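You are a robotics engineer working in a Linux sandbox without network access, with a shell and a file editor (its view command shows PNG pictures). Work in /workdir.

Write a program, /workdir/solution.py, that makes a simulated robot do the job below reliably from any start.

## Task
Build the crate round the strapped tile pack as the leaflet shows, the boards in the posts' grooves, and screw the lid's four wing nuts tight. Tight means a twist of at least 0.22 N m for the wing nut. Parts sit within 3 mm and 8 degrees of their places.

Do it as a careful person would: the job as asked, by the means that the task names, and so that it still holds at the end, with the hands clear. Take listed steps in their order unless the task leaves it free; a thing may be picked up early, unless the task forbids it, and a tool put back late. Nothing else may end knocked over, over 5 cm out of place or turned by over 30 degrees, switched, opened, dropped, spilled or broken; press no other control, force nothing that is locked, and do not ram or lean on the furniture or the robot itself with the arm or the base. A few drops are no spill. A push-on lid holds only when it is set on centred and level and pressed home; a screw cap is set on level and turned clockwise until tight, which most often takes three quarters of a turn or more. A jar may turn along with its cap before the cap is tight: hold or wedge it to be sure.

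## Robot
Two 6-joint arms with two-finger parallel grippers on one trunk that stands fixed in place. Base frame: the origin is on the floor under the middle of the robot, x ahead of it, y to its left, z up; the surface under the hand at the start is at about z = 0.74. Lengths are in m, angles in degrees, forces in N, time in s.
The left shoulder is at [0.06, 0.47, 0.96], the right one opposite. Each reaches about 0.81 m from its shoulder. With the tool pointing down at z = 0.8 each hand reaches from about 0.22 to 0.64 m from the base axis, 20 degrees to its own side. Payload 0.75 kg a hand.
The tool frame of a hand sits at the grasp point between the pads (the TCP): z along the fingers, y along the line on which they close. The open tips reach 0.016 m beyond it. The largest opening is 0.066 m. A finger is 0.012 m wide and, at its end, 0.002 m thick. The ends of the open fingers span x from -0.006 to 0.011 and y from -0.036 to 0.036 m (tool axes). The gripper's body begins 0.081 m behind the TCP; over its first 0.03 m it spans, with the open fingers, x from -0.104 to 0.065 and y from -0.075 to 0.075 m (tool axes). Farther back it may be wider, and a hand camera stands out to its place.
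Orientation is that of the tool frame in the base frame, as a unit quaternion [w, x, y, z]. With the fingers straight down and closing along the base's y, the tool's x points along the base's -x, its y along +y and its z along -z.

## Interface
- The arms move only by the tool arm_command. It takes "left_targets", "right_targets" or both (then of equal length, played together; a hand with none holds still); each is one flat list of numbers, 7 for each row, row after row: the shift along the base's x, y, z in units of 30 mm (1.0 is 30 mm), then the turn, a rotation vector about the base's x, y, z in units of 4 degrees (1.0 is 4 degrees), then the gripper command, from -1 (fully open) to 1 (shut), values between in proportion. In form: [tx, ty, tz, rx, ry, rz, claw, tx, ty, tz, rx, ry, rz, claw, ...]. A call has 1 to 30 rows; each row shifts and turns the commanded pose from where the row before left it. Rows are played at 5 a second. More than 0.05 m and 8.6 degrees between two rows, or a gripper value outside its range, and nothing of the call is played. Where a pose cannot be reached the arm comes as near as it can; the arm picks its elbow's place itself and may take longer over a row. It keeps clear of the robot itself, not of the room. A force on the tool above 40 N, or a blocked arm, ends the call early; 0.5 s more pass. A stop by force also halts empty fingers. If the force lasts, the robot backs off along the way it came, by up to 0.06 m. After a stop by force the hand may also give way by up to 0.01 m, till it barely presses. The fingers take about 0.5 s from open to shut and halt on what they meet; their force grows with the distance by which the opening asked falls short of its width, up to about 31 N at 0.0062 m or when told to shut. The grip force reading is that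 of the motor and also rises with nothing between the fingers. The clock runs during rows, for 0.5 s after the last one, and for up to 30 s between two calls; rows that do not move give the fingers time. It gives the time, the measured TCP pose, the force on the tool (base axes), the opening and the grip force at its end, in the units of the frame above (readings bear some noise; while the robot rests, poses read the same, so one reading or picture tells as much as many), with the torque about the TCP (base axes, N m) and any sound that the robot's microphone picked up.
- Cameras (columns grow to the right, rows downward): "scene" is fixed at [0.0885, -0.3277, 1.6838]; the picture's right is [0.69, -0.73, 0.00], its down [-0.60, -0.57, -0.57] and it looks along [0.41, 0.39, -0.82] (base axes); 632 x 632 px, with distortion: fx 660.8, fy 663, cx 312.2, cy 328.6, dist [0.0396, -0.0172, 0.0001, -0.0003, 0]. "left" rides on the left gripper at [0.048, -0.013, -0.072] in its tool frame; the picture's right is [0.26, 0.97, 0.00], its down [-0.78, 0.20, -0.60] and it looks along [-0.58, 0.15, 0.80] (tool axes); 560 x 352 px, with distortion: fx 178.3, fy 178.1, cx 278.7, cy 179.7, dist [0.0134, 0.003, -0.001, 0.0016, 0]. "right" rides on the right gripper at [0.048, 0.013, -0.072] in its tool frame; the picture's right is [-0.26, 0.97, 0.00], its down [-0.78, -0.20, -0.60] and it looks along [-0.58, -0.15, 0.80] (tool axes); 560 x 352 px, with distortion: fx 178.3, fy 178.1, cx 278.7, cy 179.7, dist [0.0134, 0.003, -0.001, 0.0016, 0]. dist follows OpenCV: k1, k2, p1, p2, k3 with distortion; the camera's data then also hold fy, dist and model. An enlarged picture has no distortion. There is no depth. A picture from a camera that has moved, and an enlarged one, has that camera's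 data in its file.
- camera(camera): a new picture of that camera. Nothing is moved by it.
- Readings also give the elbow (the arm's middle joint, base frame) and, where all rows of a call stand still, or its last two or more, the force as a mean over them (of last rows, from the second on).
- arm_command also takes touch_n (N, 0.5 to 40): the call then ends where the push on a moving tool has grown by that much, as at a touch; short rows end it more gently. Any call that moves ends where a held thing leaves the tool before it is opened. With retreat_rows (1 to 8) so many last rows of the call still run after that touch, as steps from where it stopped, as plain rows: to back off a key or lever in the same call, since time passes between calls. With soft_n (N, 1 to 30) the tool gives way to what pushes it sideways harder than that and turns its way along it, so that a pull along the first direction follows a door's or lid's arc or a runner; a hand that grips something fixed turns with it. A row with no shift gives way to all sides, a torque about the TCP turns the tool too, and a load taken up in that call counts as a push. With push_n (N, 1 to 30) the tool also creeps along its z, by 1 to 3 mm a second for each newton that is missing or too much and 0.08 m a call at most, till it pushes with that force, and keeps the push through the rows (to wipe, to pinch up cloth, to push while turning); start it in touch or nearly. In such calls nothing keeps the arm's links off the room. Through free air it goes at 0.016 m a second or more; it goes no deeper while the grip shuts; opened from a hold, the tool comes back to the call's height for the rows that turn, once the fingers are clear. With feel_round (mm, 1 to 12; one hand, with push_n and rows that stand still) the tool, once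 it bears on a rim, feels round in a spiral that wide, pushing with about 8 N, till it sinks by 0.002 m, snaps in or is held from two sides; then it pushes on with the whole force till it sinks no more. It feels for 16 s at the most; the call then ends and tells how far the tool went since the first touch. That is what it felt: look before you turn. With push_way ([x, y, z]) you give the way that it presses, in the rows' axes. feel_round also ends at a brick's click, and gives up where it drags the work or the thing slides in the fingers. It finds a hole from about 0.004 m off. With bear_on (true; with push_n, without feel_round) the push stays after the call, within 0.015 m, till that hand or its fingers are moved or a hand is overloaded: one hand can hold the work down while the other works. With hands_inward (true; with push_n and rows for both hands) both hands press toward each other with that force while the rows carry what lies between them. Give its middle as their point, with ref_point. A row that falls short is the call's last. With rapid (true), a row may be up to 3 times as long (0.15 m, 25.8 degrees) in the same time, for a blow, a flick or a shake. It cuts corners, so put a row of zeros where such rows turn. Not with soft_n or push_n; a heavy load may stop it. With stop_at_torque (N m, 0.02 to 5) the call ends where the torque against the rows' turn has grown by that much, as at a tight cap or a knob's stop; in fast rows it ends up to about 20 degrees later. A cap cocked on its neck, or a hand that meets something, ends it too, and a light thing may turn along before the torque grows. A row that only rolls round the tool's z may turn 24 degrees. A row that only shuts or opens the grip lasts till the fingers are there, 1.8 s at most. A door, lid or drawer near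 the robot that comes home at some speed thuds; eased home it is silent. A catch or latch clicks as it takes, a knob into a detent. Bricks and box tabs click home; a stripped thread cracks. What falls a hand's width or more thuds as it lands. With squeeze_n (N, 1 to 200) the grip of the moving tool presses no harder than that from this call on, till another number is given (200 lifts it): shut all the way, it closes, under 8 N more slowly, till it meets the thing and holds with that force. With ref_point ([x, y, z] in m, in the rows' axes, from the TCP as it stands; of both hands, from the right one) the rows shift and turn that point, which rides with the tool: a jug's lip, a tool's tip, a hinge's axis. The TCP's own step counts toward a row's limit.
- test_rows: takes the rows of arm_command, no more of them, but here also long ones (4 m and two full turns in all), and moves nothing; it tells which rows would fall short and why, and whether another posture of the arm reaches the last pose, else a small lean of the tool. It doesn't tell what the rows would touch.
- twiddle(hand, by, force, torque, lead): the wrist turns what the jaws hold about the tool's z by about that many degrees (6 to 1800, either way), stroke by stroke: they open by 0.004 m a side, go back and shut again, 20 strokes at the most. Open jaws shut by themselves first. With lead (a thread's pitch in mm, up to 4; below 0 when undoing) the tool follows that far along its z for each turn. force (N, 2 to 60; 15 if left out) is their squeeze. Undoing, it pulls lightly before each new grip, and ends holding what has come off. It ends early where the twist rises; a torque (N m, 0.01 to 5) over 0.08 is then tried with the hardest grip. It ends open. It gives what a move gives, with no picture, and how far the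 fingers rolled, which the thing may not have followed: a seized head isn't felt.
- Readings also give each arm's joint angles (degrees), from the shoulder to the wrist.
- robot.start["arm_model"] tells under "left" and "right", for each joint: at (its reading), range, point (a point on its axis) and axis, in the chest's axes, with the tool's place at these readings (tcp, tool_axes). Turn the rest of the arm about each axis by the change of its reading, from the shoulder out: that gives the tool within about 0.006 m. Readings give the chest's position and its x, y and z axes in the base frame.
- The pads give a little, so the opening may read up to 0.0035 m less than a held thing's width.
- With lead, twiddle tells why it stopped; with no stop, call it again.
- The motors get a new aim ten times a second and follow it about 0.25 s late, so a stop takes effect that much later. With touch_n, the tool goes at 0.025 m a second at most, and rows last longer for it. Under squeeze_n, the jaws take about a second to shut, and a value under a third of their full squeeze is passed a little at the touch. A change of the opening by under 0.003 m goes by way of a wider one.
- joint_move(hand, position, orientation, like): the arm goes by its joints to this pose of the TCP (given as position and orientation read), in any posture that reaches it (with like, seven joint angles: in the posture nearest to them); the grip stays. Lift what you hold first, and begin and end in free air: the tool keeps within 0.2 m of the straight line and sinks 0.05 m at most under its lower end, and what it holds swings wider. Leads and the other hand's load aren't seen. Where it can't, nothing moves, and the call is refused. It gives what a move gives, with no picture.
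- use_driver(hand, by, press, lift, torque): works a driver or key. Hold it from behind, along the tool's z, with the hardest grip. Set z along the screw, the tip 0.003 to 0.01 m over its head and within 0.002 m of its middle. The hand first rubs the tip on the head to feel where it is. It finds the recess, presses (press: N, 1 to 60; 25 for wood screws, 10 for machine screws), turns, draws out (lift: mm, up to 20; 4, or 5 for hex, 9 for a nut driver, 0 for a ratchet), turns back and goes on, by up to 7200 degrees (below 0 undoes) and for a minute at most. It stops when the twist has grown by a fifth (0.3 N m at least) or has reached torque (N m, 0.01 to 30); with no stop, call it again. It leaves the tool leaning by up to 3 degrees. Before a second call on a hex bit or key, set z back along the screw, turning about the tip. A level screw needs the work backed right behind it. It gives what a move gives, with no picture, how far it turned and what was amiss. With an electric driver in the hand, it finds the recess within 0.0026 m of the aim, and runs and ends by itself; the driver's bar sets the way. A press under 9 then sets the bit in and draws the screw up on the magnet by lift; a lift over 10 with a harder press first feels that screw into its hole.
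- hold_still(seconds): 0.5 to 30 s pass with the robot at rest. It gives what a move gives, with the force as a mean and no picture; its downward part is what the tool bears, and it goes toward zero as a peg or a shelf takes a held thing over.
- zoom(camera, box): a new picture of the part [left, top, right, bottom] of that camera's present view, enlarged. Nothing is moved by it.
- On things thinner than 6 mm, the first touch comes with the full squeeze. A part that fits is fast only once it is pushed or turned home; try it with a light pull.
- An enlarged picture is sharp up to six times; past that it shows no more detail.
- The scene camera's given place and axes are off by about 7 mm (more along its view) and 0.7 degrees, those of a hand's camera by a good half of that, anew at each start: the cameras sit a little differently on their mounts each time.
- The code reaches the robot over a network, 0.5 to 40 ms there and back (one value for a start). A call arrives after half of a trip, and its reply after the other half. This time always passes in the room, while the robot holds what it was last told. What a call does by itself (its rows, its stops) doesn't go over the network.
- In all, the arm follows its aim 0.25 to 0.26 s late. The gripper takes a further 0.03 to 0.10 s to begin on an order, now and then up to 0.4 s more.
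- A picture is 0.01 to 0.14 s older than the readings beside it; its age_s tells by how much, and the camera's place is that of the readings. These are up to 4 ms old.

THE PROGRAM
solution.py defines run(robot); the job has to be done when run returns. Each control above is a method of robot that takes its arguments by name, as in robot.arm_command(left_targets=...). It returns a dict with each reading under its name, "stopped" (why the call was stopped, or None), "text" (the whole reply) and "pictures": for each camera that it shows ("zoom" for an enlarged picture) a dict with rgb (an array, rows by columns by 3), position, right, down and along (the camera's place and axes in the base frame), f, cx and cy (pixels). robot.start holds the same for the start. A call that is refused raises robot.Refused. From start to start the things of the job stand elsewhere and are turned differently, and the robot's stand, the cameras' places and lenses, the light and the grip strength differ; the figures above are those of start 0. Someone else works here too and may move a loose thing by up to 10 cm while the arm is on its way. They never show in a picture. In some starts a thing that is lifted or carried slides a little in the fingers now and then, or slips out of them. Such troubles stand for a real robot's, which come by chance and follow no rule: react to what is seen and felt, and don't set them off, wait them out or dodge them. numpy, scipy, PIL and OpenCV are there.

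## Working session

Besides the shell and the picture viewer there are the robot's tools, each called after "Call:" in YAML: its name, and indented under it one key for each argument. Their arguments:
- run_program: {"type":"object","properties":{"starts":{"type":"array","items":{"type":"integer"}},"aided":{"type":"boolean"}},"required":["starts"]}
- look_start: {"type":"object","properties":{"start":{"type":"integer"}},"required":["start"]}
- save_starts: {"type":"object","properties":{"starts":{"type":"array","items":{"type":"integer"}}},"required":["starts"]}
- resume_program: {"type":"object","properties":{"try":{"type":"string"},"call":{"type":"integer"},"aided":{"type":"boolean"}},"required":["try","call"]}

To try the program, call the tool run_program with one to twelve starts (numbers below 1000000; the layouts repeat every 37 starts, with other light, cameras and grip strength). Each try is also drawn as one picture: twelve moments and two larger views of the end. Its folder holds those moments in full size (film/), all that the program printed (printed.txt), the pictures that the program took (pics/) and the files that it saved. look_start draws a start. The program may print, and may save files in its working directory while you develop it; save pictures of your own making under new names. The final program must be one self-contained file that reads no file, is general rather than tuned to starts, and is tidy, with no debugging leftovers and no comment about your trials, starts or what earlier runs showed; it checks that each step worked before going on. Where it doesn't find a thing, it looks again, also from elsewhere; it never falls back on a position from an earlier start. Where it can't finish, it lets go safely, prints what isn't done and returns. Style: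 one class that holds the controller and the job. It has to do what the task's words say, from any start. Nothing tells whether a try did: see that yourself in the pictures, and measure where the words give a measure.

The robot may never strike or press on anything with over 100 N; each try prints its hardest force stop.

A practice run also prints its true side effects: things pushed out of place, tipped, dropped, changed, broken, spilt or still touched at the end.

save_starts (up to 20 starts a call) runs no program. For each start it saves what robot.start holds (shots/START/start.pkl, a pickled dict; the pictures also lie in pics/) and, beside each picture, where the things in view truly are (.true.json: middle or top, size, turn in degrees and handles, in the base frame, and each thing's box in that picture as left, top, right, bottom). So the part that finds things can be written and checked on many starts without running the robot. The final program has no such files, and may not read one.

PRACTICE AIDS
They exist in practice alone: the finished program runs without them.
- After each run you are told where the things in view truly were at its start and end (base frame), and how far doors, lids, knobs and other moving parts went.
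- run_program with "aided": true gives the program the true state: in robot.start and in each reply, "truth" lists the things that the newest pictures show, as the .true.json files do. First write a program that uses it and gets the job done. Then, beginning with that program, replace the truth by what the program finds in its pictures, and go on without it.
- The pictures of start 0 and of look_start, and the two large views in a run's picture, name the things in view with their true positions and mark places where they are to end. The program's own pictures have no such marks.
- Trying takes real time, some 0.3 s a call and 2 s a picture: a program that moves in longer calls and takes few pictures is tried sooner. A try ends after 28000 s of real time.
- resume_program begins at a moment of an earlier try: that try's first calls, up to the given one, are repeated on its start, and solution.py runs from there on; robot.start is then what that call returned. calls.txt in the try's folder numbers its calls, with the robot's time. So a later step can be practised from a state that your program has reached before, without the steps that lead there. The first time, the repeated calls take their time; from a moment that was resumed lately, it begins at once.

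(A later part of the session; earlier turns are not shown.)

```bash
cd /workdir/src; cat e_control*
```

```text
# ---------------------------------------------------------------- the controller and the job

class CrateBuilder:
    """Controls the two arms and builds the crate. Poses are true ones in the base frame, unless named as read.

    A step that goes wrong raises RuntimeError; the job then looks again and takes the step anew.
    """

    def __init__(self, robot):
        self.robot = robot
        self.arms = []
        for hand in HANDS:
            read = reading_pose(robot.start, hand)
            mount = inverse(read) @ picture_pose(robot.start["pictures"][hand])
            self.arms.append(Record(hand=hand, side=np.sign(SHOULDER[hand][1]), stand=pose(SHOULDER[hand]),
                                    offsets=np.zeros(6), stated_mount=mount, mount=mount, aim=read, aim_known=False,
                                    trim=np.zeros(6), claw=-1.0, pressing=False, held=None, grip=None, hold=None))
        self.arms[0].other, self.arms[1].other = self.arms[::-1]
        self.lenses = robot.start["pictures"]
        self.sightings = []
        self.base = Record(kind="base", shape=BASE, T=None)
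        self.front = None
        self.lost = None
        self.slack = None
        self.seated = []
        self.loose = []
        self.fixtures = [Record(shape=PLATE, T=pose())]
        self.note(robot.start)

    # ------------------------------------------------------------ readings and plain motion

    def note(self, reply):
        """Takes in the readings of a reply."""
        for arm in self.arms:
            arm.read = reading_joints(reply, arm.hand)
            arm.gap = reply[arm.hand + "_finger_gap"]
            arm.twist = -self.tool(arm)[:3, 2] @ reply[arm.hand + "_ft_torque"]
        return reply

    @staticmethod
    def joints(arm):
        return arm.read + arm.offsets

    def tool(self, arm):
        return tool_at(arm.stand, self.joints(arm))

    def send(self, moves, turn_limit=8.4 * DEG, **options):
        """Plays lists of aims, in read poses, for one or both arms, and returns why the robot stopped, if it did.

        At a stop the robot drops the aims of both arms, so a hand that holds the crate down is made to press anew.
        """
        arms = [arm for arm, _ in moves]
        last, steps = [arm.aim for arm in arms], []
        for arm in arms:
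            arm.pressing = False
        for k in range(max(len(aims) for _, aims in moves)):
            goals = [aims[min(k, len(aims) - 1)] for _, aims in moves]
            distance, angle = np.max([apart(a, b) for a, b in zip(last, goals)], axis=0)
            parts = int(max(distance / 0.049, angle / turn_limit)) + 1
            steps += [[between(a, b, (i + 1) / parts) for a, b in zip(last, goals)] for i in range(parts)]
            last = goals
        for first in range(0, len(steps), 30):
            targets = {arm.hand + "_targets": [] for arm in arms}
            for step in steps[first:first + 30]:
                for arm, T in zip(arms, step):
                    turn = rotation_vector(T[:3, :3] @ arm.aim[:3, :3].T)
                    targets[arm.hand + "_targets"] += np.r_[(T - arm.aim)[:3, 3] / 0.03, turn / (4 * DEG), arm.claw].tolist()
                    arm.aim = T
            stopped = self.note(self.robot.arm_command(**targets, **options))["stopped"]
            if stopped:
                self.trace("stopped", stopped)
                for arm in self.arms:
                    arm.aim, arm.aim_known = self.aim_for(arm, self.joints(arm), 0), False
                if arms[0].other.pressing:
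                    self.press_down(arms[0].other, 0.006)
                return stopped
        return None

    @staticmethod
    def aim_for(arm, q, ways):
        """The aim that brings the joints to q when each comes there the given way."""
        sag, play = sag_and_play(q)
        return tool_at(pose(SHOULDER[arm.hand]), q - arm.offsets + arm.trim + sag + ways * play)

    def renew_aim(self, arm):
        """Sets the robot's aim outright, in free air, so that it is known again. Where that is refused, the estimate stays."""
        aim = self.aim_for(arm, self.joints(arm), 0)
        turn = rotation_vector(aim[:3, :3])
        half = np.linalg.norm(turn) / 2
        with contextlib.suppress(self.robot.Refused):
            self.note(self.robot.joint_move(hand=arm.hand, position=aim[:3, 3].tolist(),
                                            orientation=np.r_[np.cos(half), unit(turn) * np.sin(half)].tolist(),
                                            like=np.insert(arm.read * JOINT_SIGNS[arm.hand] / DEG, 2, 0).tolist()))
            arm.aim, arm.aim_known = aim, True

    def follow(self, *paths, learn=0.5, **options):
        """Moves arms along paths of joint angles, with the aim led ahead against friction."""
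        moves = []
        for arm, path in paths:
            path = np.vstack([self.joints(arm), path])
            steps = np.diff(path, axis=0)
            ways = np.sign(steps) * (np.abs(steps).sum(0) > 0.05 * DEG)
            for k in range(1, len(ways)):
                ways[k] = np.where(ways[k] == 0, ways[k - 1], ways[k])
            moves.append((arm, [self.aim_for(arm, q, way) for q, way in zip(path, np.vstack([ways[:1], ways]))]))
        stopped = self.send(moves, **options)
        for arm, path in paths:
            if not stopped and arm.aim_known:
                arm.trim += learn * np.clip(path[-1] - self.joints(arm), -2 * DEG, 2 * DEG)
        return stopped

    def straight_path(self, arm, goal, step=0.025, start=None):
        start = self.tool(arm) if start is None else start
        distance, angle = apart(start, goal)
        count = int(np.ceil(max(distance / step, angle / (6.5 * DEG), 1e-3)))
        return [joints_for(arm.stand, between(start, goal, (k + 1) / count)) for k in range(count)]

    @staticmethod
    def joint_path(arm, start, goal, step):
        poses = [tool_at(arm.stand, q) for q in np.linspace(start, goal, 9)]
        distance, angle = np.max([apart(a, b) for a, b in zip(poses, poses[1:])], axis=0) * 8
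        return list(np.linspace(start, goal, int(np.ceil(max(distance, angle * 0.32, abs(goal - start)[2] * 0.25) / step)) + 1)[1:])

    def slide(self, arm, goal, step=0.004, learn=0.0):
        """Moves the tool straight to a near goal; returns how far above it the tool has stayed."""
        self.follow((arm, self.straight_path(arm, goal, step)), learn=learn)
        return (self.tool(arm) - goal)[2, 3]

    def come_over(self, arm, goal, points=((0, 0, 0),), tolerance=0.6 * MM, tries=10):
        """Comes down on the goal in free air, again and again, until the tool's points are on their plumb lines.

        Each time every joint first backs off through its play, so that it answers to a small correction.
        """
        distance, angle = apart(self.tool(arm), goal)
        if distance > 0.015 or angle > 2 * DEG:
            self.slide(arm, raised(goal, 0.009), 0.012, 0.8)
        trim, misses = arm.trim.copy(), 0
        for attempt in range(tries):
            stop = raised(goal, 0.003 * (attempt == 0 and distance > 0.008))
            q = joints_for(arm.stand, stop)
            way = q - joints_for(arm.stand, raised(stop, 0.005))
            ways = np.where(np.abs(way) > 0.02 * DEG, np.sign(way), 1)
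            way = ways * np.maximum(np.abs(way), 0.12 * DEG)
            cycle = ((1, -1), (1.6, -1.1), (1.6, -1.1), (1.6, 0.8), (0.8, 1), (0, 1))
            stopped = self.send([(arm, [self.aim_for(arm, q - back * way, lead * ways) for back, lead in cycle])])
            errors, allowed = apply(goal, points) - apply(self.tool(arm), points), tolerance * (1 + attempt / tries)
            misses += bool(stopped) or np.abs(errors).max() > 0.012
            if misses > 3:
                arm.trim = trim
                raise RuntimeError("the %s arm has met something" % arm.hand)
            if stopped:
                self.renew_aim(arm)
                continue
            arm.trim += np.clip(q - self.joints(arm), -2 * DEG, 2 * DEG) * max(0.35, 1 / (1 + attempt))
            self.trace("over", errors, pose_change(inverse(goal) @ self.tool(arm))[3:])
            if np.hypot(*errors.T[:2]).max() < allowed and np.abs(errors[:, 2]).max() < 1.5 * MM + allowed:
                return

    def press_down(self, arm, depth):
        """Lowers the aim of a hand that rests on something."""
        self.send([(arm, [raised(arm.aim, -depth * share) for share in (0.5, 1)])])
        arm.pressing = True

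    def set_gap(self, arm, gap, **options):
        arm.claw = claw_for(gap)
        self.send([(arm, [arm.aim])], **options)

    def roll(self, arm, angle, step=8 * DEG, **options):
        """Turns the tool about its own axis; returns why the robot stopped, if it did."""
        step = step if arm.aim_known else min(step, 8 * DEG)
        angles = np.linspace(0, angle, int(abs(angle) / step) + 2)[1:]
        return self.send([(arm, [arm.aim @ pose(R=turn_z(a)) for a in angles])], 23 * DEG, **options)

    # ------------------------------------------------------------ moving among the things on the table

    def things(self, *left_out):
        """All that is known to stand on the table, but for the given things and those in a hand."""
        crate = [] if self.base.T is None else [self.base, *built_on(self.base.T, self.seated)]
        return without(crate + self.fixtures + self.loose, *left_out, *(arm.held for arm in self.arms))

    @staticmethod
    def reach(arm, T):
        q = joints_for(arm.stand, T)
        return q if within_reach(q) else None

    @staticmethod
    def load_points(arm):
        return None if arm.held is None else apply(arm.grip, arm.held.shape.points)

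    def lifted(self, arm, q, height):
        """Joint angles that have the tool that much higher: straight up while the elbow stays bent, then by the shoulder."""
        T = tool_at(arm.stand, q)
        for straight in np.linspace(height, 0, 7):
            higher = self.reach(arm, raised(T, straight)) if straight else q.copy()
            if higher is not None and (higher[2] > BENT or not straight):
                higher[1] -= (height - straight) / max(np.hypot(*(T - arm.stand)[:2, 3]), 0.2)
                return higher

    def rise(self, arm):
        """Goes straight up until the hand and its load are well above all that stands near, or the other arm is in the way."""
        start = self.joints(arm)
        height = rise_to_clear(height_map(self.things(), WIDE), arm_points(arm.stand, start, arm.gap, self.load_points(arm)))
        if height > 0:
            path = (self.lifted(arm, start, h) for h in np.linspace(0, height + 0.004, int(height / 0.012) + 3)[1:])
            path = list(itertools.takewhile(lambda q: self.keeps_apart(arm, q), path))
            if path:
                self.follow((arm, path), learn=0)

    def keeps_apart(self, arm, q, least=0.008):
        """Whether the arm with these joint angles has that much room from the other one, or else hardly less than now."""
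        others = arm_balls(arm.other.stand, self.joints(arm.other))
        now, then = (room_between(arm_balls(arm.stand, angles), others) for angles in (self.joints(arm), q))
        return then > min(least, now - 0.005)

    def route(self, arm, end, least=0.008):
        """Joint angles by way of which the arm gets past the other arm and over the things, and down to the end; or None."""
        start, load, heights = self.joints(arm), self.load_points(arm), height_map(self.things(), WIDE)
        ends = [(q, arm_points(arm.stand, q, arm.gap, load)) for q in (start, end)]
        near = apart(tool_at(arm.stand, start), tool_at(arm.stand, end))[0] < 0.06
        for level in [0] * int(near) + list(np.arange(0.86, 1.1, 0.03)):
            rises = [max(0, level - points[:, 2].min(), rise_to_clear(heights, points)) for _, points in ends]
            high = [self.lifted(arm, q, rise) for (q, _), rise in zip(ends, rises)]
            corners = [start, *high, *(self.lifted(arm, end, h) for h in np.arange(rises[1] - 0.04, 0.01, -0.04)), end]
            legs = [self.joint_path(arm, a, b, 0.014) for a, b in zip(corners, corners[1:])]
            if (all(rise_to_clear(heights, arm_points(arm.stand, q, arm.gap, load)) < (-0.02 if level else 0.004) for q in legs[1])
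                    and all(self.keeps_apart(arm, q, least) for leg in legs for q in leg)):
                return corners
        return None

    def travel(self, arm, goal, other_yields=True):
        """Takes the tool to a goal in free air. The joints' friction can set off the force stop; it then goes on more slowly."""
        column = swept_balls(arm, [raised(goal, height) for height in (-0.06, 0, 0.06)])
        if other_yields and room_between(column, arm_balls(arm.other.stand, self.joints(arm.other))) < 0.025:
            self.send_away(arm.other)
        for step in (0.018, 0.014, 0.01, 0.01, 0.01) if burdened(arm) else (0.028 if arm.held else 0.04, 0.018, 0.012):
            self.rise(arm)
            if not arm.aim_known:
                self.renew_aim(arm)
            end = joints_for(arm.stand, goal)
            corners = self.route(arm, end)
            if corners is None and other_yields:
                self.send_away(arm.other)
            for least in (0.008, 0, -0.006, -0.012):
                corners = corners or self.route(arm, end, least)
            if corners is None:
                raise RuntimeError("no free way for the %s arm" % arm.hand)
            legs = [self.joint_path(arm, a, b, step) for a, b in zip(corners, corners[1:])]
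            path = [q for leg in legs if leg for q in leg + leg[-1:]]
            if not path or not self.follow((arm, path)):
                return
        raise RuntimeError("the %s arm was stopped on its way" % arm.hand)

    @staticmethod
    def parking_pose(arm):
        return pointing([0.3, 0.5 * arm.side, 1.08], 7 * DEG * arm.side, 0)

    def parked(self, arm):
        return apart(self.tool(arm), self.parking_pose(arm))[0] < 0.05

    def park(self, arm, **options):
        if not self.parked(arm):
            self.travel(arm, self.parking_pose(arm), **options)

    def send_away(self, arm):
        """Parks an arm that is in the other one's way, if need be after the other one."""
        try:
            self.park(arm, other_yields=False)
        except RuntimeError:
            self.park(arm.other, other_yields=False)
            self.park(arm, other_yields=False)
```

```bash
cd /workdir/src; cat f_look*
```

```text
    # ------------------------------------------------------------ cameras and calibration

    def camera(self, arm):
        return self.tool(arm) @ arm.mount

    def screens(self):
        """The grippers, which hide parts of every picture."""
        return [Record(shape=gripper_shape(round(arm.gap / MM)), T=self.tool(arm)) for arm in self.arms]

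    def snap(self, arm, points, margin=0.01, most=4.0, doubt=None):
        """A picture that covers the points, enlarged up to so many times, from an arm's camera or else the scene camera."""
        name = arm.hand if arm else "scene"
        lens = self.lenses[name]
        camera = self.camera(arm) if arm else picture_pose(lens)
        size, local = np.array(lens["rgb"].shape[1::-1]), apply(inverse(camera), points)
        depth = np.maximum(local[:, 2:], 0.02)
        low = np.clip(((local[:, :2] - margin) / depth).min(0) * lens["f"] + [lens["cx"], lens["cy"]], 0, size)
        high = np.clip(((local[:, :2] + margin) / depth).max(0) * lens["f"] + [lens["cx"], lens["cy"]], 0, size)
        half = size * np.clip(((high - low) / size).max(), 1 / most, 1) / 2
        middle = np.clip((low + high) / 2, half, size - half)
        box = [int(v) for v in np.round(np.r_[middle - half, middle + half])]
        return make_view(self.robot.zoom(camera=name, box=box)["pictures"]["zoom"], camera, self.screens(), doubt)

    @staticmethod
    def viewpoint(arm, eye, target, roll=0.0, off_axis=12 * DEG, aside=0.0):
        """Tool pose that has the camera at the eye and the target in the part of its picture above the fingers."""
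        way = unit(np.asarray(target, float) - eye)
        outward = np.asarray(eye)[:2] - arm.stand[:2, 3]
        level = turn_z(np.arctan2(outward[1], outward[0]) + np.pi / 2)[:, 0]
        side = unit(level - way * (level @ way))
        R = np.array([np.cross(side, way), side, way]).T @ turn_z(roll) @ rotation([aside, 0, 0]) @ turn_y(off_axis)
        return pose(eye - R @ arm.mount[:3, 3], R)

    def look_down(self, arm, place, radius, height=0.38, swing=0.0):
        """A picture of a round patch of the table, from as nearly above it as the arm reaches, or from one side."""
        target = np.r_[place[:2], TABLE + 0.03]
        outward = unit((target - arm.stand[:3, 3]) * [1, 1, 0])
        for back in np.arange(0, 0.6, 0.02):
            eye = target + UP * height - back * outward + swing * np.cross(UP, outward)
            goal = self.viewpoint(arm, eye, target, off_axis=9 * DEG)
            q = self.reach(arm, goal)
            if q is not None and q[2] > BENT and abs(goal[1, 3]) < 0.56:
                self.travel(arm, goal)
                return self.snap(arm, target + radius * np.array([turn_z(k * np.pi / 4)[0] for k in range(8)]), 0)
        return None

    def scan_for_base(self):
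        """Finds the base roughly, with the scene camera or else with those of the hands."""
        area, kind = np.array([[0.2, -0.35], [0.8, 0.35]]), KINDS["base"]
        views = (self.look_down(arm, (x, y), 0.24, 0.42) for x in (0.48, 0.36, 0.6) for y in (0.04, -0.08, 0.16) for arm in self.arms)
        for view in filter(None, itertools.chain([self.snap(None, box_corners((0.17, -0.3, TABLE), (0.75, 0.3, 0.8)))], views)):
            for fit in find_parts(view, kind, 1, area, slack=5):
                if fit.score > kind.least:
                    self.base.T = levelled(fit.T)
                    return
        raise RuntimeError("the crate's base is not to be seen")

    def sight_base(self, arm, margin):
        """Finds the base in a picture of the hand's camera and keeps the sighting for the calibration."""
        view = self.snap(arm, apply(self.base.T, BASE.corners), margin, 6)
        radius = int(view.focal * 1.5 * margin / np.linalg.norm((view.camera - self.base.T)[:3, 3])) + 5
        fits = [fit_shape([view], BASE, T, spread_of(20, 20, 6, 6), (9, 5, 2.5, 1.2, 0.6))
                for T in slid_poses(view, BASE, self.base.T, radius)]
        best = max(fits, key=lambda fit: fit.score, default=None)
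        self.trace("sight", view, best)
        if best is None or best.score < 0.48 or best.count < 300:
            return False
        doubt = np.linalg.inv(best.information) * 4 + np.diag(spread_of(0.2, 0.2, 0.04, 0.04)) ** 2
        self.sightings.append(Record(arm=arm, read=arm.read, M=inverse(view.camera) @ best.T,
                                     weight=np.linalg.cholesky(np.linalg.inv(doubt)).T))
        return True

    def calibrate(self):
        """Fits each arm's joint offsets, camera mount and stand, and the base's place, to the sightings of the base.

        Returns how far each sighting is from agreeing, in its own standard deviations.
        """
        middle = pose(BASE.centre)
        own_spread = np.r_[np.full(6, 2.5 * DEG), spread_of(3, 6, 0.35, 0.35), spread_of(3, 2, 0.35, 0.01)]
        spread = np.r_[own_spread, own_spread, 0.05, 0.05, 0.2]

        def settings(x, arm):
            own = x[:18] if arm is self.arms[0] else x[18:36]
            return own[:6], arm.stated_mount @ small_pose(own[6:12]), pose(SHOULDER[arm.hand]) @ small_pose(own[12:])

        def base_at(x):
            return self.base.T @ pose([*x[36:38], 0], turn_z(x[38]))

        def misfit(x):
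            errors, T = [], base_at(x) @ middle
            for sighting in self.sightings:
                offsets, mount, stand = settings(x, sighting.arm)
                seen = tool_at(stand, sighting.read + offsets) @ mount @ sighting.M @ middle
                errors.append(sighting.weight @ pose_change(inverse(seen) @ T))
            return np.array(errors)

        x = np.zeros(len(spread))
        for round_ in range(6):
            errors = misfit(x)
            trust = 1 / np.sqrt(1 + (errors ** 2).sum(1, keepdims=True) / 30) if round_ > 1 else 1
            J = np.array([((misfit(x + step) - errors) * trust).ravel() for step in np.eye(len(x)) * 1e-6]).T / 1e-6
            x -= np.linalg.solve(J.T @ J + np.diag(spread ** -2), J.T @ (errors * trust).ravel() + x / spread ** 2)
        errors = np.linalg.norm(misfit(x), axis=1)
        for arm in self.arms:
            arm.offsets, arm.mount, arm.stand = settings(x, arm)
        self.base.T = base_at(x)
        return errors

    def learn_arms(self):
        """Looks at the base from many postures of each arm, to learn where its camera and fingers truly are."""
        postures = [(0, 0.36, 1.17, 0), (-22, 0.3, 1.22, 35), (-20, 0.45, 1.1, 75), (0, 0.24, 1.08, 30), (22, 0.32, 1.2, -20),
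                    (18, 0.44, 1.09, -70), (0, 0.41, 1.21, -45), (0, 0.46, 1.08, 5), (-28, 0.38, 1.08, -15), (26, 0.38, 1.07, 40)]
        self.sightings = []
        for arm in self.arms:
            found = 0
            for swing, radius, height, roll in postures:
                way = self.base.T[:2, 3] - arm.stand[:2, 3]
                eye = np.r_[arm.stand[:2, 3] + radius * turn_z(arm.side * swing * DEG)[:2, :2] @ unit(way), height]
                goal = self.viewpoint(arm, eye, self.base.T[:3, 3] + 0.05 * UP, arm.side * roll * DEG, 18 * DEG)
                if self.reach(arm, goal) is not None:
                    self.travel(arm, goal)
                    if self.sight_base(arm, 0.05 if found < 2 else 0.02):
                        found += 1
                        errors = self.calibrate()
            self.park(arm)
            self.trace("calibrated", arm, found, errors)
            if found < 5 or np.sort(errors)[-2] > 8:
                raise RuntimeError("the %s arm's sightings of the base do not agree" % arm.hand)

    # ------------------------------------------------------------ finding the parts

    def missing(self, name):
        return KINDS[name].number - sum(part.kind == name for part in self.loose + self.seated)

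    def all_found(self):
        return not any(map(self.missing, HOLDS))

    def take_stock(self, arm, place, radius=0.15, height=0.38, swing=0.0):
        """Looks at a patch of the table, and adds the missing parts that an enlarged picture bears out."""
        view = None if self.all_found() else self.look_down(arm, place, radius, height, swing)
        for name in filter(self.missing, HOLDS if view else ()):
            kind = KINDS[name]
            guesses = find_parts(view, kind, self.missing(name) + 1, WORK_AREA, [thing for thing in self.things() if thing.shape is not RACK])
            for guess in itertools.takewhile(lambda _: self.missing(name), guesses):
                close, others = self.snap(arm, apply(guess.T, kind.shape.corners), 0.01, 6), self.things() + without(guesses, guess)
                fit = closest_fit(close, kind, [guess.T], others, (2, 1, 0.5))
                self.trace("stock", name, guess, close, fit, others)
                if fit.score > kind.least and fit.weakest > 0.18 and fit.count > 0.2 * len(kind.shape.points):
                    self.loose.append(Record(kind=name, shape=fit.shape, T=levelled(fit.T, kind.foot), score=fit.score))
                    if kind.foot:
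                        self.fixtures.append(Record(shape=RACK, T=levelled(fit.T)))

    def survey(self):
        """Looks the table over, again from other sides while parts are missing."""
        if len(self.fixtures) == 1:
            view = self.snap(None, box_corners((0.55, -0.35, TABLE), (1.0, 0.45, 1.0)))
            leaflets = find_parts(view, KINDS["leaflet"], 1, np.array([[0.45, -0.4], [1.0, 0.45]]), slack=3)
            self.fixtures += [Record(shape=fit.shape, T=levelled(fit.T)) for fit in leaflets]
        places = ((0.54, 0.26), (0.35, 0.24), (0.3, 0.04), (0.5, 0.04), (0.7, 0.2), (0.7, 0.44), (0.5, 0.48), (0.3, 0.44), (0.42, 0.64))
        for (height, swing, shift), arm in itertools.product(((0.38, 0, 0), (0.33, 0.08, 0.07), (0.33, -0.08, -0.07)), self.arms):
            for x, y in places:
                self.take_stock(arm, (x, (y + shift) * arm.side), 0.15, height, swing)
            self.park(arm)
        if not self.all_found():
            raise RuntimeError("not all parts are to be seen: " + ", ".join(filter(self.missing, HOLDS)))

    def find_front(self):
        """Finds the table's front edge: the first long straight edge between the parts and the robot."""
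        view = self.look_down(self.arms[0], (0.3, 0.0), 0.17)
        self.front = min(apply(thing.T, thing.shape.corners)[:, 0].min() for thing in [self.base, *self.loose])
        strip = from_above(view, view.lab, TABLE, np.array([0.15, -0.1]), 2 * MM, (int((self.front - 0.15) / (2 * MM)), 100))
        edges = np.flatnonzero(np.median(np.linalg.norm(gradients(strip)[0], axis=2), axis=0) > 1.5)
        if len(edges):
            self.front = 0.15 + 2 * MM * edges[-1]
        self.trace("front", self.front)

    def find_crate(self):
        """Finds the crate, as far as it is built, after it has been pushed or moved."""
        kind = make_kind(self.crate_shape(self.seated), 1, 180, 2.5, 0.33, heading=yaw_of(self.base.T))
        place = self.base.T[:2, 3]
        for swing, arm in itertools.product((0, 0.08, -0.08), self.arms[::1 if place[1] > 0 else -1]):
            self.park(arm.other)
            view = None if arm.held else self.look_down(arm, place, 0.22, 0.45, swing)
            for fit in find_parts(view, kind, 1, place + [[-0.13], [0.13]], slack=2) if view else ():
                self.trace("refit", view, self.base, fit, ())
                if fit.score > kind.least:
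                    self.base.T, self.lost = levelled(fit.T), None
                    return
        raise RuntimeError("the crate is not to be seen")

    def search(self):
        """Looks for what was lost round the place where it was last seen, then all over the table."""
        for swing in (0, 0.08, -0.08):
            self.take_stock(self.arms[int(self.lost.T[1, 3] < 0)], self.lost.T[:2, 3], 0.18, 0.38, swing)
        if not self.all_found():
            self.survey()
        self.lost = None

    def trace(self, *what):
        pass
```

```bash
cd /workdir/src; cat g_handle*
```

```text
    # ------------------------------------------------------------ choosing how to hold a part

    def effort(self, arm, hold, T, above, gap, heights, fall=0.0):
        """How awkward it is to have a part in that hold at T and so far above, and how far short of T the hand has to stop."""
        q = self.reach(arm, T @ hold.G)
        top = None if q is None else self.reach(arm, raised(T @ hold.G, above))
        if top is None or np.abs(top - q).max() > 50 * DEG:
            return np.inf, 0.0
        short = max(0.0, rise_to_clear(heights, arm_points(arm.stand, q, gap)))
        stretch = stretch_cost(min(q[2], top[2]))
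        if hold.heavy:
            stretch += max(0.0, 70 * DEG - joints_for(arm.stand, raised(T @ hold.G, 0.13))[2]) / (8 * DEG)
        return np.inf if short > fall else hold.cost + short / 0.02 + stretch + (q[3] / (70 * DEG)) ** 2, short

    def take_effort(self, arm, hold, T, heights):
        return self.effort(arm, hold, T, 0.045, hold.opening, heights)[0]

    def ways_to_take(self, part, heights):
        """The arms and holds in which a part can be taken up, the easiest first."""
        holds, alone = HOLDS[part.kind], height_map([part, *self.fixtures], ROOMY)
        if all(self.take_effort(arm, hold, part.T, alone) > 4 for arm, hold in itertools.product(self.arms, holds)):
            holds = holds + [aslant(hold, side * angle) for hold in holds for side in (-1, 1) for angle in (4, 8, 13, 19, 26)]
        return easiest_first(Record(arm=arm, hold=hold, cost=self.take_effort(arm, hold, part.T, heights))
                             for arm, hold in itertools.product(self.arms, holds))

    def ways_to_seat(self, seats):
        """The arms and holds in which a part can be brought into one of the seats, the easiest first."""
        heights, ways = height_map(self.things(), TIGHT), []
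        for seat, arm in itertools.product(seats, self.arms):
            for S, hold in itertools.product(seat.poses, HOLDS[seat.kind]):
                T = self.base.T @ S
                if seat.kind != "nut" or (hold.tilt == 0 and hold.width > 0.03 and joints_for(arm.stand, T @ hold.G)[5] < -115 * DEG):
                    cost, short = self.effort(arm, hold, T, seat.mouth - S[2, 3] + seat.hover, hold.width + RELEASE, heights, seat.fall)
                    ways.append(Record(arm=arm, hold=hold, seat=seat, S=S, cost=cost, short=short))
        return easiest_first(ways)

    def direct_plan(self, parts, puts):
        """A part and a way to seat it that go well together, or None. Parts that stand near the crate are taken first."""
        heights, plans = height_map(self.things(), ROOMY), []
        for part in parts:
            distance = min(np.linalg.norm((part.T - self.base.T)[:2, 3]), 0.25)
            plans += [Record(part=part, take=take, put=put, cost=take.cost + put.cost + 10 * distance)
                      for take in self.ways_to_take(part, heights) for put in puts
                      if take.arm is put.arm and (take.hold.square or take.hold) is put.hold]
        return next(iter(easiest_first(plans)), None)

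    def free_spots(self, part, things):
        """Poses in which a part could stand, on the table or on the seated lid, and costs that prefer the roomy and near ones."""
        yaws = np.arange(0, 360, 30) * DEG
        places = np.array(list(itertools.product(np.arange(self.front, 0.64, 0.025), np.arange(-0.45, 0.5, 0.025), yaws)))
        rooms = looked_up(room_map(things, self.front), spread_on_table(places, footprint(part.shape))).min(1)
        spots = [(on_table(*place), 0.04 / room + 2 * np.linalg.norm(place[:2] - self.base.T[:2, 3]))
                 for place, room in zip(places, rooms) if room > 0.012]
        if any(other.kind == "lid" for other in self.seated):
            spots += [(self.base.T @ pose(spot, turn_z(yaw)), 2.0) for spot in LID_SPOTS for yaw in yaws]
        return map(np.array, zip(*spots))

    def relay_plan(self, part, takes, puts=(), taken=(), limit=np.inf):
        """One of the ways to take a part, and a free spot from which one of the puts can be made; or None."""
        things = [*self.things(part), *taken]
        heights, best, (spots, costs) = height_map(things, ROOMY), Record(cost=limit), self.free_spots(part, things)
        puts = easiest_first({(put.arm.hand, id(put.hold)): put for put in puts[::-1]}.values())[:16]
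        sides = [(ways, least_costs(ways, spots)) for ways in (puts, takes) if ways]
        bounds = costs + sum(least.min(1) for _, least in sides)
        for k in itertools.takewhile(lambda k: bounds[k] < best.cost, np.argsort(bounds)):
            cost = bounds[k]
            for ways, least in sides:
                rest, cost, take = cost - least[k].min(), np.inf, None
                for i in itertools.takewhile(lambda i: rest + least[k, i] < min(cost, best.cost), np.argsort(least[k])):
                    way = ways[i]
                    total = rest + way.cost + self.take_effort(way.arm, way.hold.square or way.hold, spots[k], heights)
                    cost, take = (total, way) if total < cost else (cost, take)
            if cost < best.cost:
                best = Record(cost=cost, part=part, take=take, T=spots[k])
        return best if best.cost < limit else None

    def easiest_relay(self, parts, puts=(), taken=(), limit=np.inf):
        """A plan to stand one of the parts elsewhere on the table, or None."""
        heights = height_map(self.things(), ROOMY)
        options = [(part, self.ways_to_take(part, heights)) for part in parts]
        options = sorted((option for option in options if option[1]), key=lambda option: option[1][0].cost)
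        return next(filter(None, (self.relay_plan(part, takes, puts, taken, limit) for part, takes in options)), None)

    # ------------------------------------------------------------ taking up and setting down

    def refit(self, arm, part):
        """Corrects the pose of a thing on the table from the hand's picture; forgets a loose part that is no longer there."""
        kind, others = KINDS[part.kind], self.things(part)
        view = self.snap(arm, apply(part.T, part.shape.corners), 0.015, 3)
        fit = closest_fit(view, kind, round_about(part.T, 5 * MM), others, (5, 2.5, 1.2, 0.6))
        self.trace("refit", view, part, fit, others)
        least = kind.least * (0.4 if fit.weakest > 0.08 else 0.8)
        if fit.score < least or fit.count < 0.1 * len(part.shape.points) or apart(fit.T, part.T)[1] > 30 * DEG:
            self.lose(part, "the %s is not where it was" % part.kind)
        part.T = levelled(fit.T @ pose(UP * part.shape.high[2]), fit.T[2, 3] - TABLE)

    def lose(self, part, why):
        self.loose, self.seated, self.lost = without(self.loose, part), without(self.seated, part), part
        raise RuntimeError(why)

    def hover(self, arm, part, hold, **options):
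        arm.claw = claw_for(hold.opening)
        self.travel(arm, raised(part.T @ hold.G, clearing(part, hold) + 0.014), **options)

    def grasp(self, arm, part, hold):
        """Comes down on a part and closes the fingers on it; returns its pose in the tool's axes."""
        depth = clearing(part, hold)
        for _ in range(3):
            self.refit(arm, part)
            miss = apply(inverse(raised(part.T @ hold.G, depth)) @ self.tool(arm), PAD) - PAD
            if np.linalg.norm(miss) < 3 * MM:
                break
            self.come_over(arm, raised(part.T @ hold.G, depth), [PAD], 1.2 * MM)
        self.slide(arm, part.T @ hold.G, 0.006)
        self.trace("grasp", apply(inverse(part.T @ hold.G) @ self.tool(arm), PAD) - PAD)
        grip = inverse(self.tool(arm)) @ part.T
        if hold.square:
            self.set_gap(arm, 0, squeeze_n=200 if hold.heavy else 6)
            self.trace("shut", arm.gap)
            self.slide(arm, raised(self.tool(arm), 0.022), 0.004)
        self.set_gap(arm, 0, squeeze_n=200)
        self.trace("shut", arm.gap)
        if not gripping(arm, hold):
            self.set_gap(arm, hold.opening)
            self.lose(part, "the fingers did not close on the %s" % part.kind)
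        return centred(grip, hold.square or hold)

    def pick(self, arm, part, hold):
        """Takes a loose part up."""
        self.hover(arm, part, hold)
        arm.grip = self.grasp(arm, part, hold)
        arm.held, arm.hold = part, hold.square or hold
        self.slide(arm, raised(self.tool(arm), 0.03), 0.006)
        self.check_grip(arm)
        self.insist_on_grip(arm)

    def load(self, arm):
        """The held part as a thing to be fitted: it may have slid between the pads, but stays square to them."""
        part, T = arm.held, self.tool(arm) @ centred(arm.grip, arm.hold)
        if not gripping(arm, arm.hold):
            arm.held, part.T = None, T
            self.lose(part, "the %s has slipped out of the fingers" % part.kind)
        across = np.abs(arm.hold.G[:3, 1])
        return Record(shape=part.shape, T=T, spread=np.r_[(2 - 1.7 * across) * MM, (0.15 + 2 * across) * DEG])

    def check_grip(self, arm):
        """Makes sure that the hand still has its part and finds how far that has sunk or swung; returns the picture."""
        thing, pads = self.load(arm), self.tool(arm) @ pose(PAD)
        view = self.snap(arm, apply(thing.T, thing.shape.corners), 0.015, 3)
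        starts = [raised(pads @ pose(R=turn_y(swing * DEG)) @ inverse(pads) @ thing.T, -sink * MM)
                  for sink in (0, 6, 12, 18) for swing in (0, -7, 7, -14, 14)]
        fit = best_fit([view], thing.shape, starts, thing.spread, (4, 2, 1, 0.5))
        self.trace("grip", view, arm, fit)
        if fit.score > 0.3 and fit.count > 60:
            arm.grip = inverse(self.tool(arm)) @ fit.T
        return view

    @staticmethod
    def insist_on_grip(arm):
        """Gives up a grip in which the part has swung far, been pushed up or sunk to the fingertips."""
        meant, held_at = apply(arm.hold.G, PAD)[2], apply(inverse(arm.grip), PAD)[2]
        highest = (meant + arm.held.shape.high[2]) / 2 + 4 * MM
        if apart(arm.grip, inverse(arm.hold.G))[1] > 12 * DEG or not meant / 2 < held_at < highest:
            raise RuntimeError("the %s has slid in the fingers" % arm.held.kind)

    def set_down(self, arm, T):
        """Stands the held part on the table."""
        part = arm.held
        self.travel(arm, raised(T @ inverse(arm.grip), 0.03))
        self.check_grip(arm)
        goal = T @ standing_hold(arm)
        self.come_over(arm, raised(goal, 0.007), apply(arm.grip, FEET[part.kind]), 1.5 * MM)
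        self.slide(arm, raised(goal, -0.002), 0.003)
        part.T = levelled(self.tool(arm) @ arm.grip, T[2, 3] - TABLE)
        self.let_go(arm, arm.hold.opening)
        self.slide(arm, raised(self.tool(arm), clearing(part, arm.hold) + 0.008), 0.008)
        self.refit(arm, part)

    def let_go(self, arm, gap):
        self.set_gap(arm, gap)
        arm.held = None

    def relay(self, plan):
        """Stands a part elsewhere on the table, and returns it."""
        if plan is None:
            raise RuntimeError("there is no way to bring the next part into reach")
        self.trace("relay", plan)
        self.pick(plan.take.arm, plan.part, plan.take.hold)
        self.set_down(plan.take.arm, plan.T)
        return plan.part

    def make_room(self, parts, taken=()):
        """Stands other parts aside until the fingers can get at one of the given ones."""
        for count, part in itertools.product(range(4), parts):
            near = sorted(without(self.loose, part), key=lambda other: apart(other.T, part.T)[0])[:count]
            if self.ways_to_take(part, height_map(self.things(*near), ROOMY)):
                while near:
                    near = without(near, self.relay(self.easiest_relay(near, taken=[*taken, Record(shape=CRATE, T=part.T)])))
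                return

    # ------------------------------------------------------------ bringing a part into its seat

    def watching_pose(self, put, goals):
        """Where the free hand's camera sees a seat from the side, between its open fingers, clear of the other arm at its goals."""
        arm, heights, lid = put.arm.other, height_map(self.things(), WIDE), put.seat.kind == "lid"
        target, busy = apply(self.base.T, [*put.S[:2, 3], put.seat.mouth - 0.02 * lid]), swept_balls(put.arm, goals)
        points = apply(inverse(put.hold.G), KINDS[put.seat.kind].shape.corners * [0.7, 0.7, 0.1])
        places = []
        for distance, rise, swing in itertools.product((0.27, 0.33, 0.4)[lid:], (20, 28, 38, 48), range(55, 150, 15)):
            way = turn_z(swing * DEG * arm.side)[:, 0] * np.cos(rise * DEG) + UP * np.sin(rise * DEG)
            eye = target + distance * way
            goal = self.viewpoint(arm, eye, target, off_axis=26 * DEG, aside=7 * DEG * arm.side)
            q = self.reach(arm, goal)
            if (q is not None and q[2] > BENT and room_between(arm_balls(arm.stand, q), busy) > 0.04
                    and rise_to_clear(heights, arm_points(arm.stand, q, 0.066)) < -0.01):
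                hidden = blocked(points, apply(inverse(goals[0]), eye), gripper_shape(round(put.hold.width / MM)).solids, 0).mean()
                places.append(Record(goal=goal, cost=3 * hidden + 5 * distance + abs(rise - 26) / 20 + abs(swing - 100) / 90
                                     + abs(way @ goals[0][:3, 0])))
        if not places:
            raise RuntimeError("the %s arm finds no place to watch from" % arm.hand)
        return easiest_first(places)[0].goal

    def attend(self, put, high, low):
        """Takes the working arm to the high pose over a seat, and the other one to where it watches the way down to the low one."""
        self.rise(put.arm)
        turns = range(8 if put.seat.kind == "nut" else 1)
        watcher, goal = put.arm.other, self.watching_pose(put, [high] + [low @ pose(R=turn_z(k * np.pi / 4)) for k in turns])
        watcher.claw = -1.0
        self.travel(watcher, goal)
        self.travel(put.arm, high)
        if self.parked(watcher):
            self.travel(watcher, goal, other_yields=False)

    @staticmethod
    def crate_shape(parts):
        """The base with the given seated parts on it."""
        return joined([Record(shape=BASE, T=pose()), *(Record(shape=part.shape, T=part.seat) for part in parts)])

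    def neighbours(self, kind, S):
        """The seated parts whose play matters for a seat: the two posts beside a board, or the lid under a nut."""
        return [part for part in self.seated
                if part.kind == "lid" or ("board" in kind and part.kind == "post" and np.hypot(*(part.seat - S)[:2, 3]) < 0.08)]

    def measure(self, put, part, spread=None):
        """Fits the crate and a part to both hands' pictures. The part is held, or else within the spread of its seat.

        Returns the part's fit and the pose of its seat; that of a board is taken from the grooves of the posts.
        """
        arm, S, near, start = put.arm, put.S, without(self.neighbours(part.kind, put.S), part), levelled(self.base.T)
        views = [self.check_grip(arm) if arm.held else self.snap(arm, apply(start @ S, part.shape.corners), 0.015, 3)]
        thing = self.load(arm) if arm.held else Record(shape=part.shape, T=start @ part.seat, spread=spread)
        opening = apply(start @ raised(S, put.seat.mouth - S[2, 3]), part.shape.corners * [1, 1, 0])
        whole, own = apply(start, BASE.corners), np.vstack([apply(thing.T, part.shape.corners), opening])
        views += [self.snap(arm.other, whole, 0.01, 6, CAMERA_DOUBT), self.snap(arm.other, own, 0.012, 6, CAMERA_DOUBT)]
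        if part.kind == "lid":
            tips = sorted(apply(start, BASE.rods[:, [0, 1, 3]]), key=lambda tip: np.linalg.norm(tip - views[1].camera[:3, 3]))
            views += [self.snap(arm.other, [tip], 0.03, 6, CAMERA_DOUBT) for tip in tips[:2]]
        else:
            views.append(self.snap(arm, whole, 0.0, 3))
        nut = part.kind == "nut"
        frame = [] if nut else [other for other in without(self.seated, *near, part) if other.kind == "post"]
        rest, others = without(self.seated, part, *near, *frame), self.fixtures + without(self.loose, part)
        rough = best_fit(views, joined(built_on(pose(), near)) if nut else self.crate_shape(frame + near), round_about(start, 4 * MM)[::2],
                         spread_of(4, 1 + nut, 0.3, 2), (5, 2.5, 1), [thing, *others, *built_on(start, rest)], 0.44)
        if nut:
            anchor = Record(shape=rod_end_shape(*S[:2, 3] / MM), T=rough.T, spread=spread_of(0.8, 0.25, 0.02, 0.02))
        else:
            anchor = Record(shape=self.crate_shape(frame), T=levelled(rough.T @ pose(UP * put.seat.mouth)), spread=spread_of(3, 1, 0.3, 2))
        thing.T = thing.T if arm.held else anchor.T @ part.seat
        things = [anchor, thing, *built_on(anchor.T, near)]
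        base, fit, *sides = fit_things(views, things, (4, 2, 1, 0.6, 0.4), others + built_on(anchor.T, rest))
        self.trace("measure", [base, fit, *sides], things, others + built_on(anchor.T, rest), views, arm)
        if max(rough.score, 0 if nut else base.score) < 0.25:
            self.lose(self.base, "the crate is not where it was")
        self.base.T, goal = levelled(base.T @ pose(UP * put.seat.mouth)), base.T @ S
        if len(sides) == 2:
            along = goal[:3, 0]
            first, second = sorted(sides, key=lambda side: side.T[:3, 3] @ along)
            ends = [apply(inverse(goal) @ side.T, np.r_[0.011 * np.round(side.T[:3, :2].T @ along * way), 0.104])
                    for side, way in ((first, 1), (second, -1))]
            x, y, _ = ends[1] - ends[0]
            goal = goal @ pose(np.mean(ends, axis=0) * [1, 1, 0], turn_z(np.arctan2(y, x)))
        return fit, goal

    def jiggle(self, arm, T, radius, twist, descent=0.0):
        """Presses the held part down to the pose T while it circles and twists a little, to find its way in."""
        shares = np.arange(1, 41) / 40
        circling = [T @ pose(radius * min(0.3 + share, 1) * turn_z(10 * np.pi * share)[:, 0] + UP * descent * max(1 - 1.25 * share, 0),
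                             turn_z(twist * np.sin(7 * np.pi * share))) for share in shares]
        self.follow((arm, [joints_for(arm.stand, P @ inverse(arm.grip)) for P in [*circling, T]]), learn=0)

    def approach(self, put):
        """Brings the held part high over its seat, where the other hand watches it."""
        T = self.base.T @ put.S @ inverse(put.arm.grip)
        self.attend(put, raised(T, put.seat.mouth - put.S[2, 3] + put.seat.hover), raised(T, put.short))

    def errors_at_mouth(self, put):
        """How far the held part's feet are from the mouth of its seat, and the pose of the seat."""
        fit, goal = self.measure(put, put.arm.held)
        put.arm.grip, feet = inverse(self.tool(put.arm)) @ fit.T, FEET[put.seat.kind]
        errors = apply(inverse(raised(goal, put.seat.mouth - put.S[2, 3])) @ fit.T, feet) - feet
        self.trace("align", errors)
        return Record(aside=np.hypot(*errors.T[:2]).max(), low=errors[:, 2].min(), high=errors[:, 2].max(),
                      inside=errors[:, 2].max() < -put.seat.bite and np.abs(errors[:, :2]).max() < 3.5 * MM), goal

    def enter(self, put):
        """Lines the held part up with its seat and lets it down until it is guided; returns the pose of the seat."""
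        arm, entry, presses, target = put.arm, put.seat.mouth - put.S[2, 3], 0, None
        for attempt in range(18):
            errors, goal = self.errors_at_mouth(put)
            if errors.inside:
                return goal
            if errors.low < MM:
                self.slide(arm, raised(self.tool(arm), 0.008 - errors.low), 0.004)
            self.insist_on_grip(arm)
            if not (MM < errors.low and errors.high < 8 * MM and errors.aside < put.seat.play * (1 + attempt / 8)):
                seen = raised(goal, entry + 0.005) @ inverse(arm.grip)
                target = between(target, seen, 0.6) if attempt > 1 and target is not None and errors.aside < 3 * MM else seen
                self.come_over(arm, target, apply(arm.grip, FEET[put.seat.kind]), 0.55 * put.seat.play, 7)
                continue
            if presses:
                self.jiggle(arm, raised(goal, entry - 0.006), (1.2 + 0.3 * presses) * MM, 0.6 * DEG, 0.008)
            else:
                self.slide(arm, raised(goal, entry - 0.006) @ inverse(arm.grip), 0.003)
            presses, target = presses + 1, None
        raise RuntimeError("the %s does not go in" % put.seat.kind)

    def let_down(self, put, goal):
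        """Lowers the held part, which is guided already, into its seat, lets go and checks that it sits there."""
        arm, part, entry = put.arm, put.arm.held, put.seat.mouth - put.S[2, 3]
        end = raised(goal, put.short - 1.5 * MM)
        height = (self.tool(arm) @ arm.grip - end)[2, 3]
        for stop in np.linspace(height, 0, int(height / 0.04) + 2)[1:]:
            left = self.slide(arm, raised(end, stop) @ inverse(arm.grip), 0.006, 0.5 * (stop > 0))
            for radius in (1.0, 1.5, 2.0):
                self.trace("down", (self.tool(arm) @ arm.grip - raised(end, stop))[:3, 3])
                if left < (8 if stop else 4.5) * MM:
                    break
                self.jiggle(arm, raised(end, stop - MM), radius * MM, (3 if part.kind == "post" else 1) * DEG, left + 4 * MM)
                left = (self.tool(arm) @ arm.grip - end)[2, 3] - stop
            if left > 8 * MM:
                self.slide(arm, raised(goal, entry + 0.01) @ inverse(arm.grip), 0.006)
                raise RuntimeError("the %s sticks on its way down" % part.kind)
        self.let_go(arm, arm.hold.width + RELEASE)
        part.T = goal
        self.slide(arm, raised(self.tool(arm), max(entry * ("board" in part.kind), clearing(part, arm.hold) + 0.008)), 0.008)
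        self.count_seated(part, put)
        if not self.sits(put, part, spread_of(1, 2, 1, 1)):
            self.lose(part, "the %s does not sit in its place" % part.kind)
        part.place = put.seat

    def sits(self, put, part, spread):
        """Whether the pictures show a part that has been let go in its seat."""
        fit, goal = self.measure(put, part, spread)
        self.trace("seated", fit, goal)
        top = part.shape.high * UP
        return fit.score > 0.2 and np.abs(apply(fit.T, top) - apply(goal, top)).max() < 4 * MM

    def count_seated(self, part, put):
        part.seat, part.place = put.S, None
        self.loose = without(self.loose, part)
        self.seated.append(part)
```

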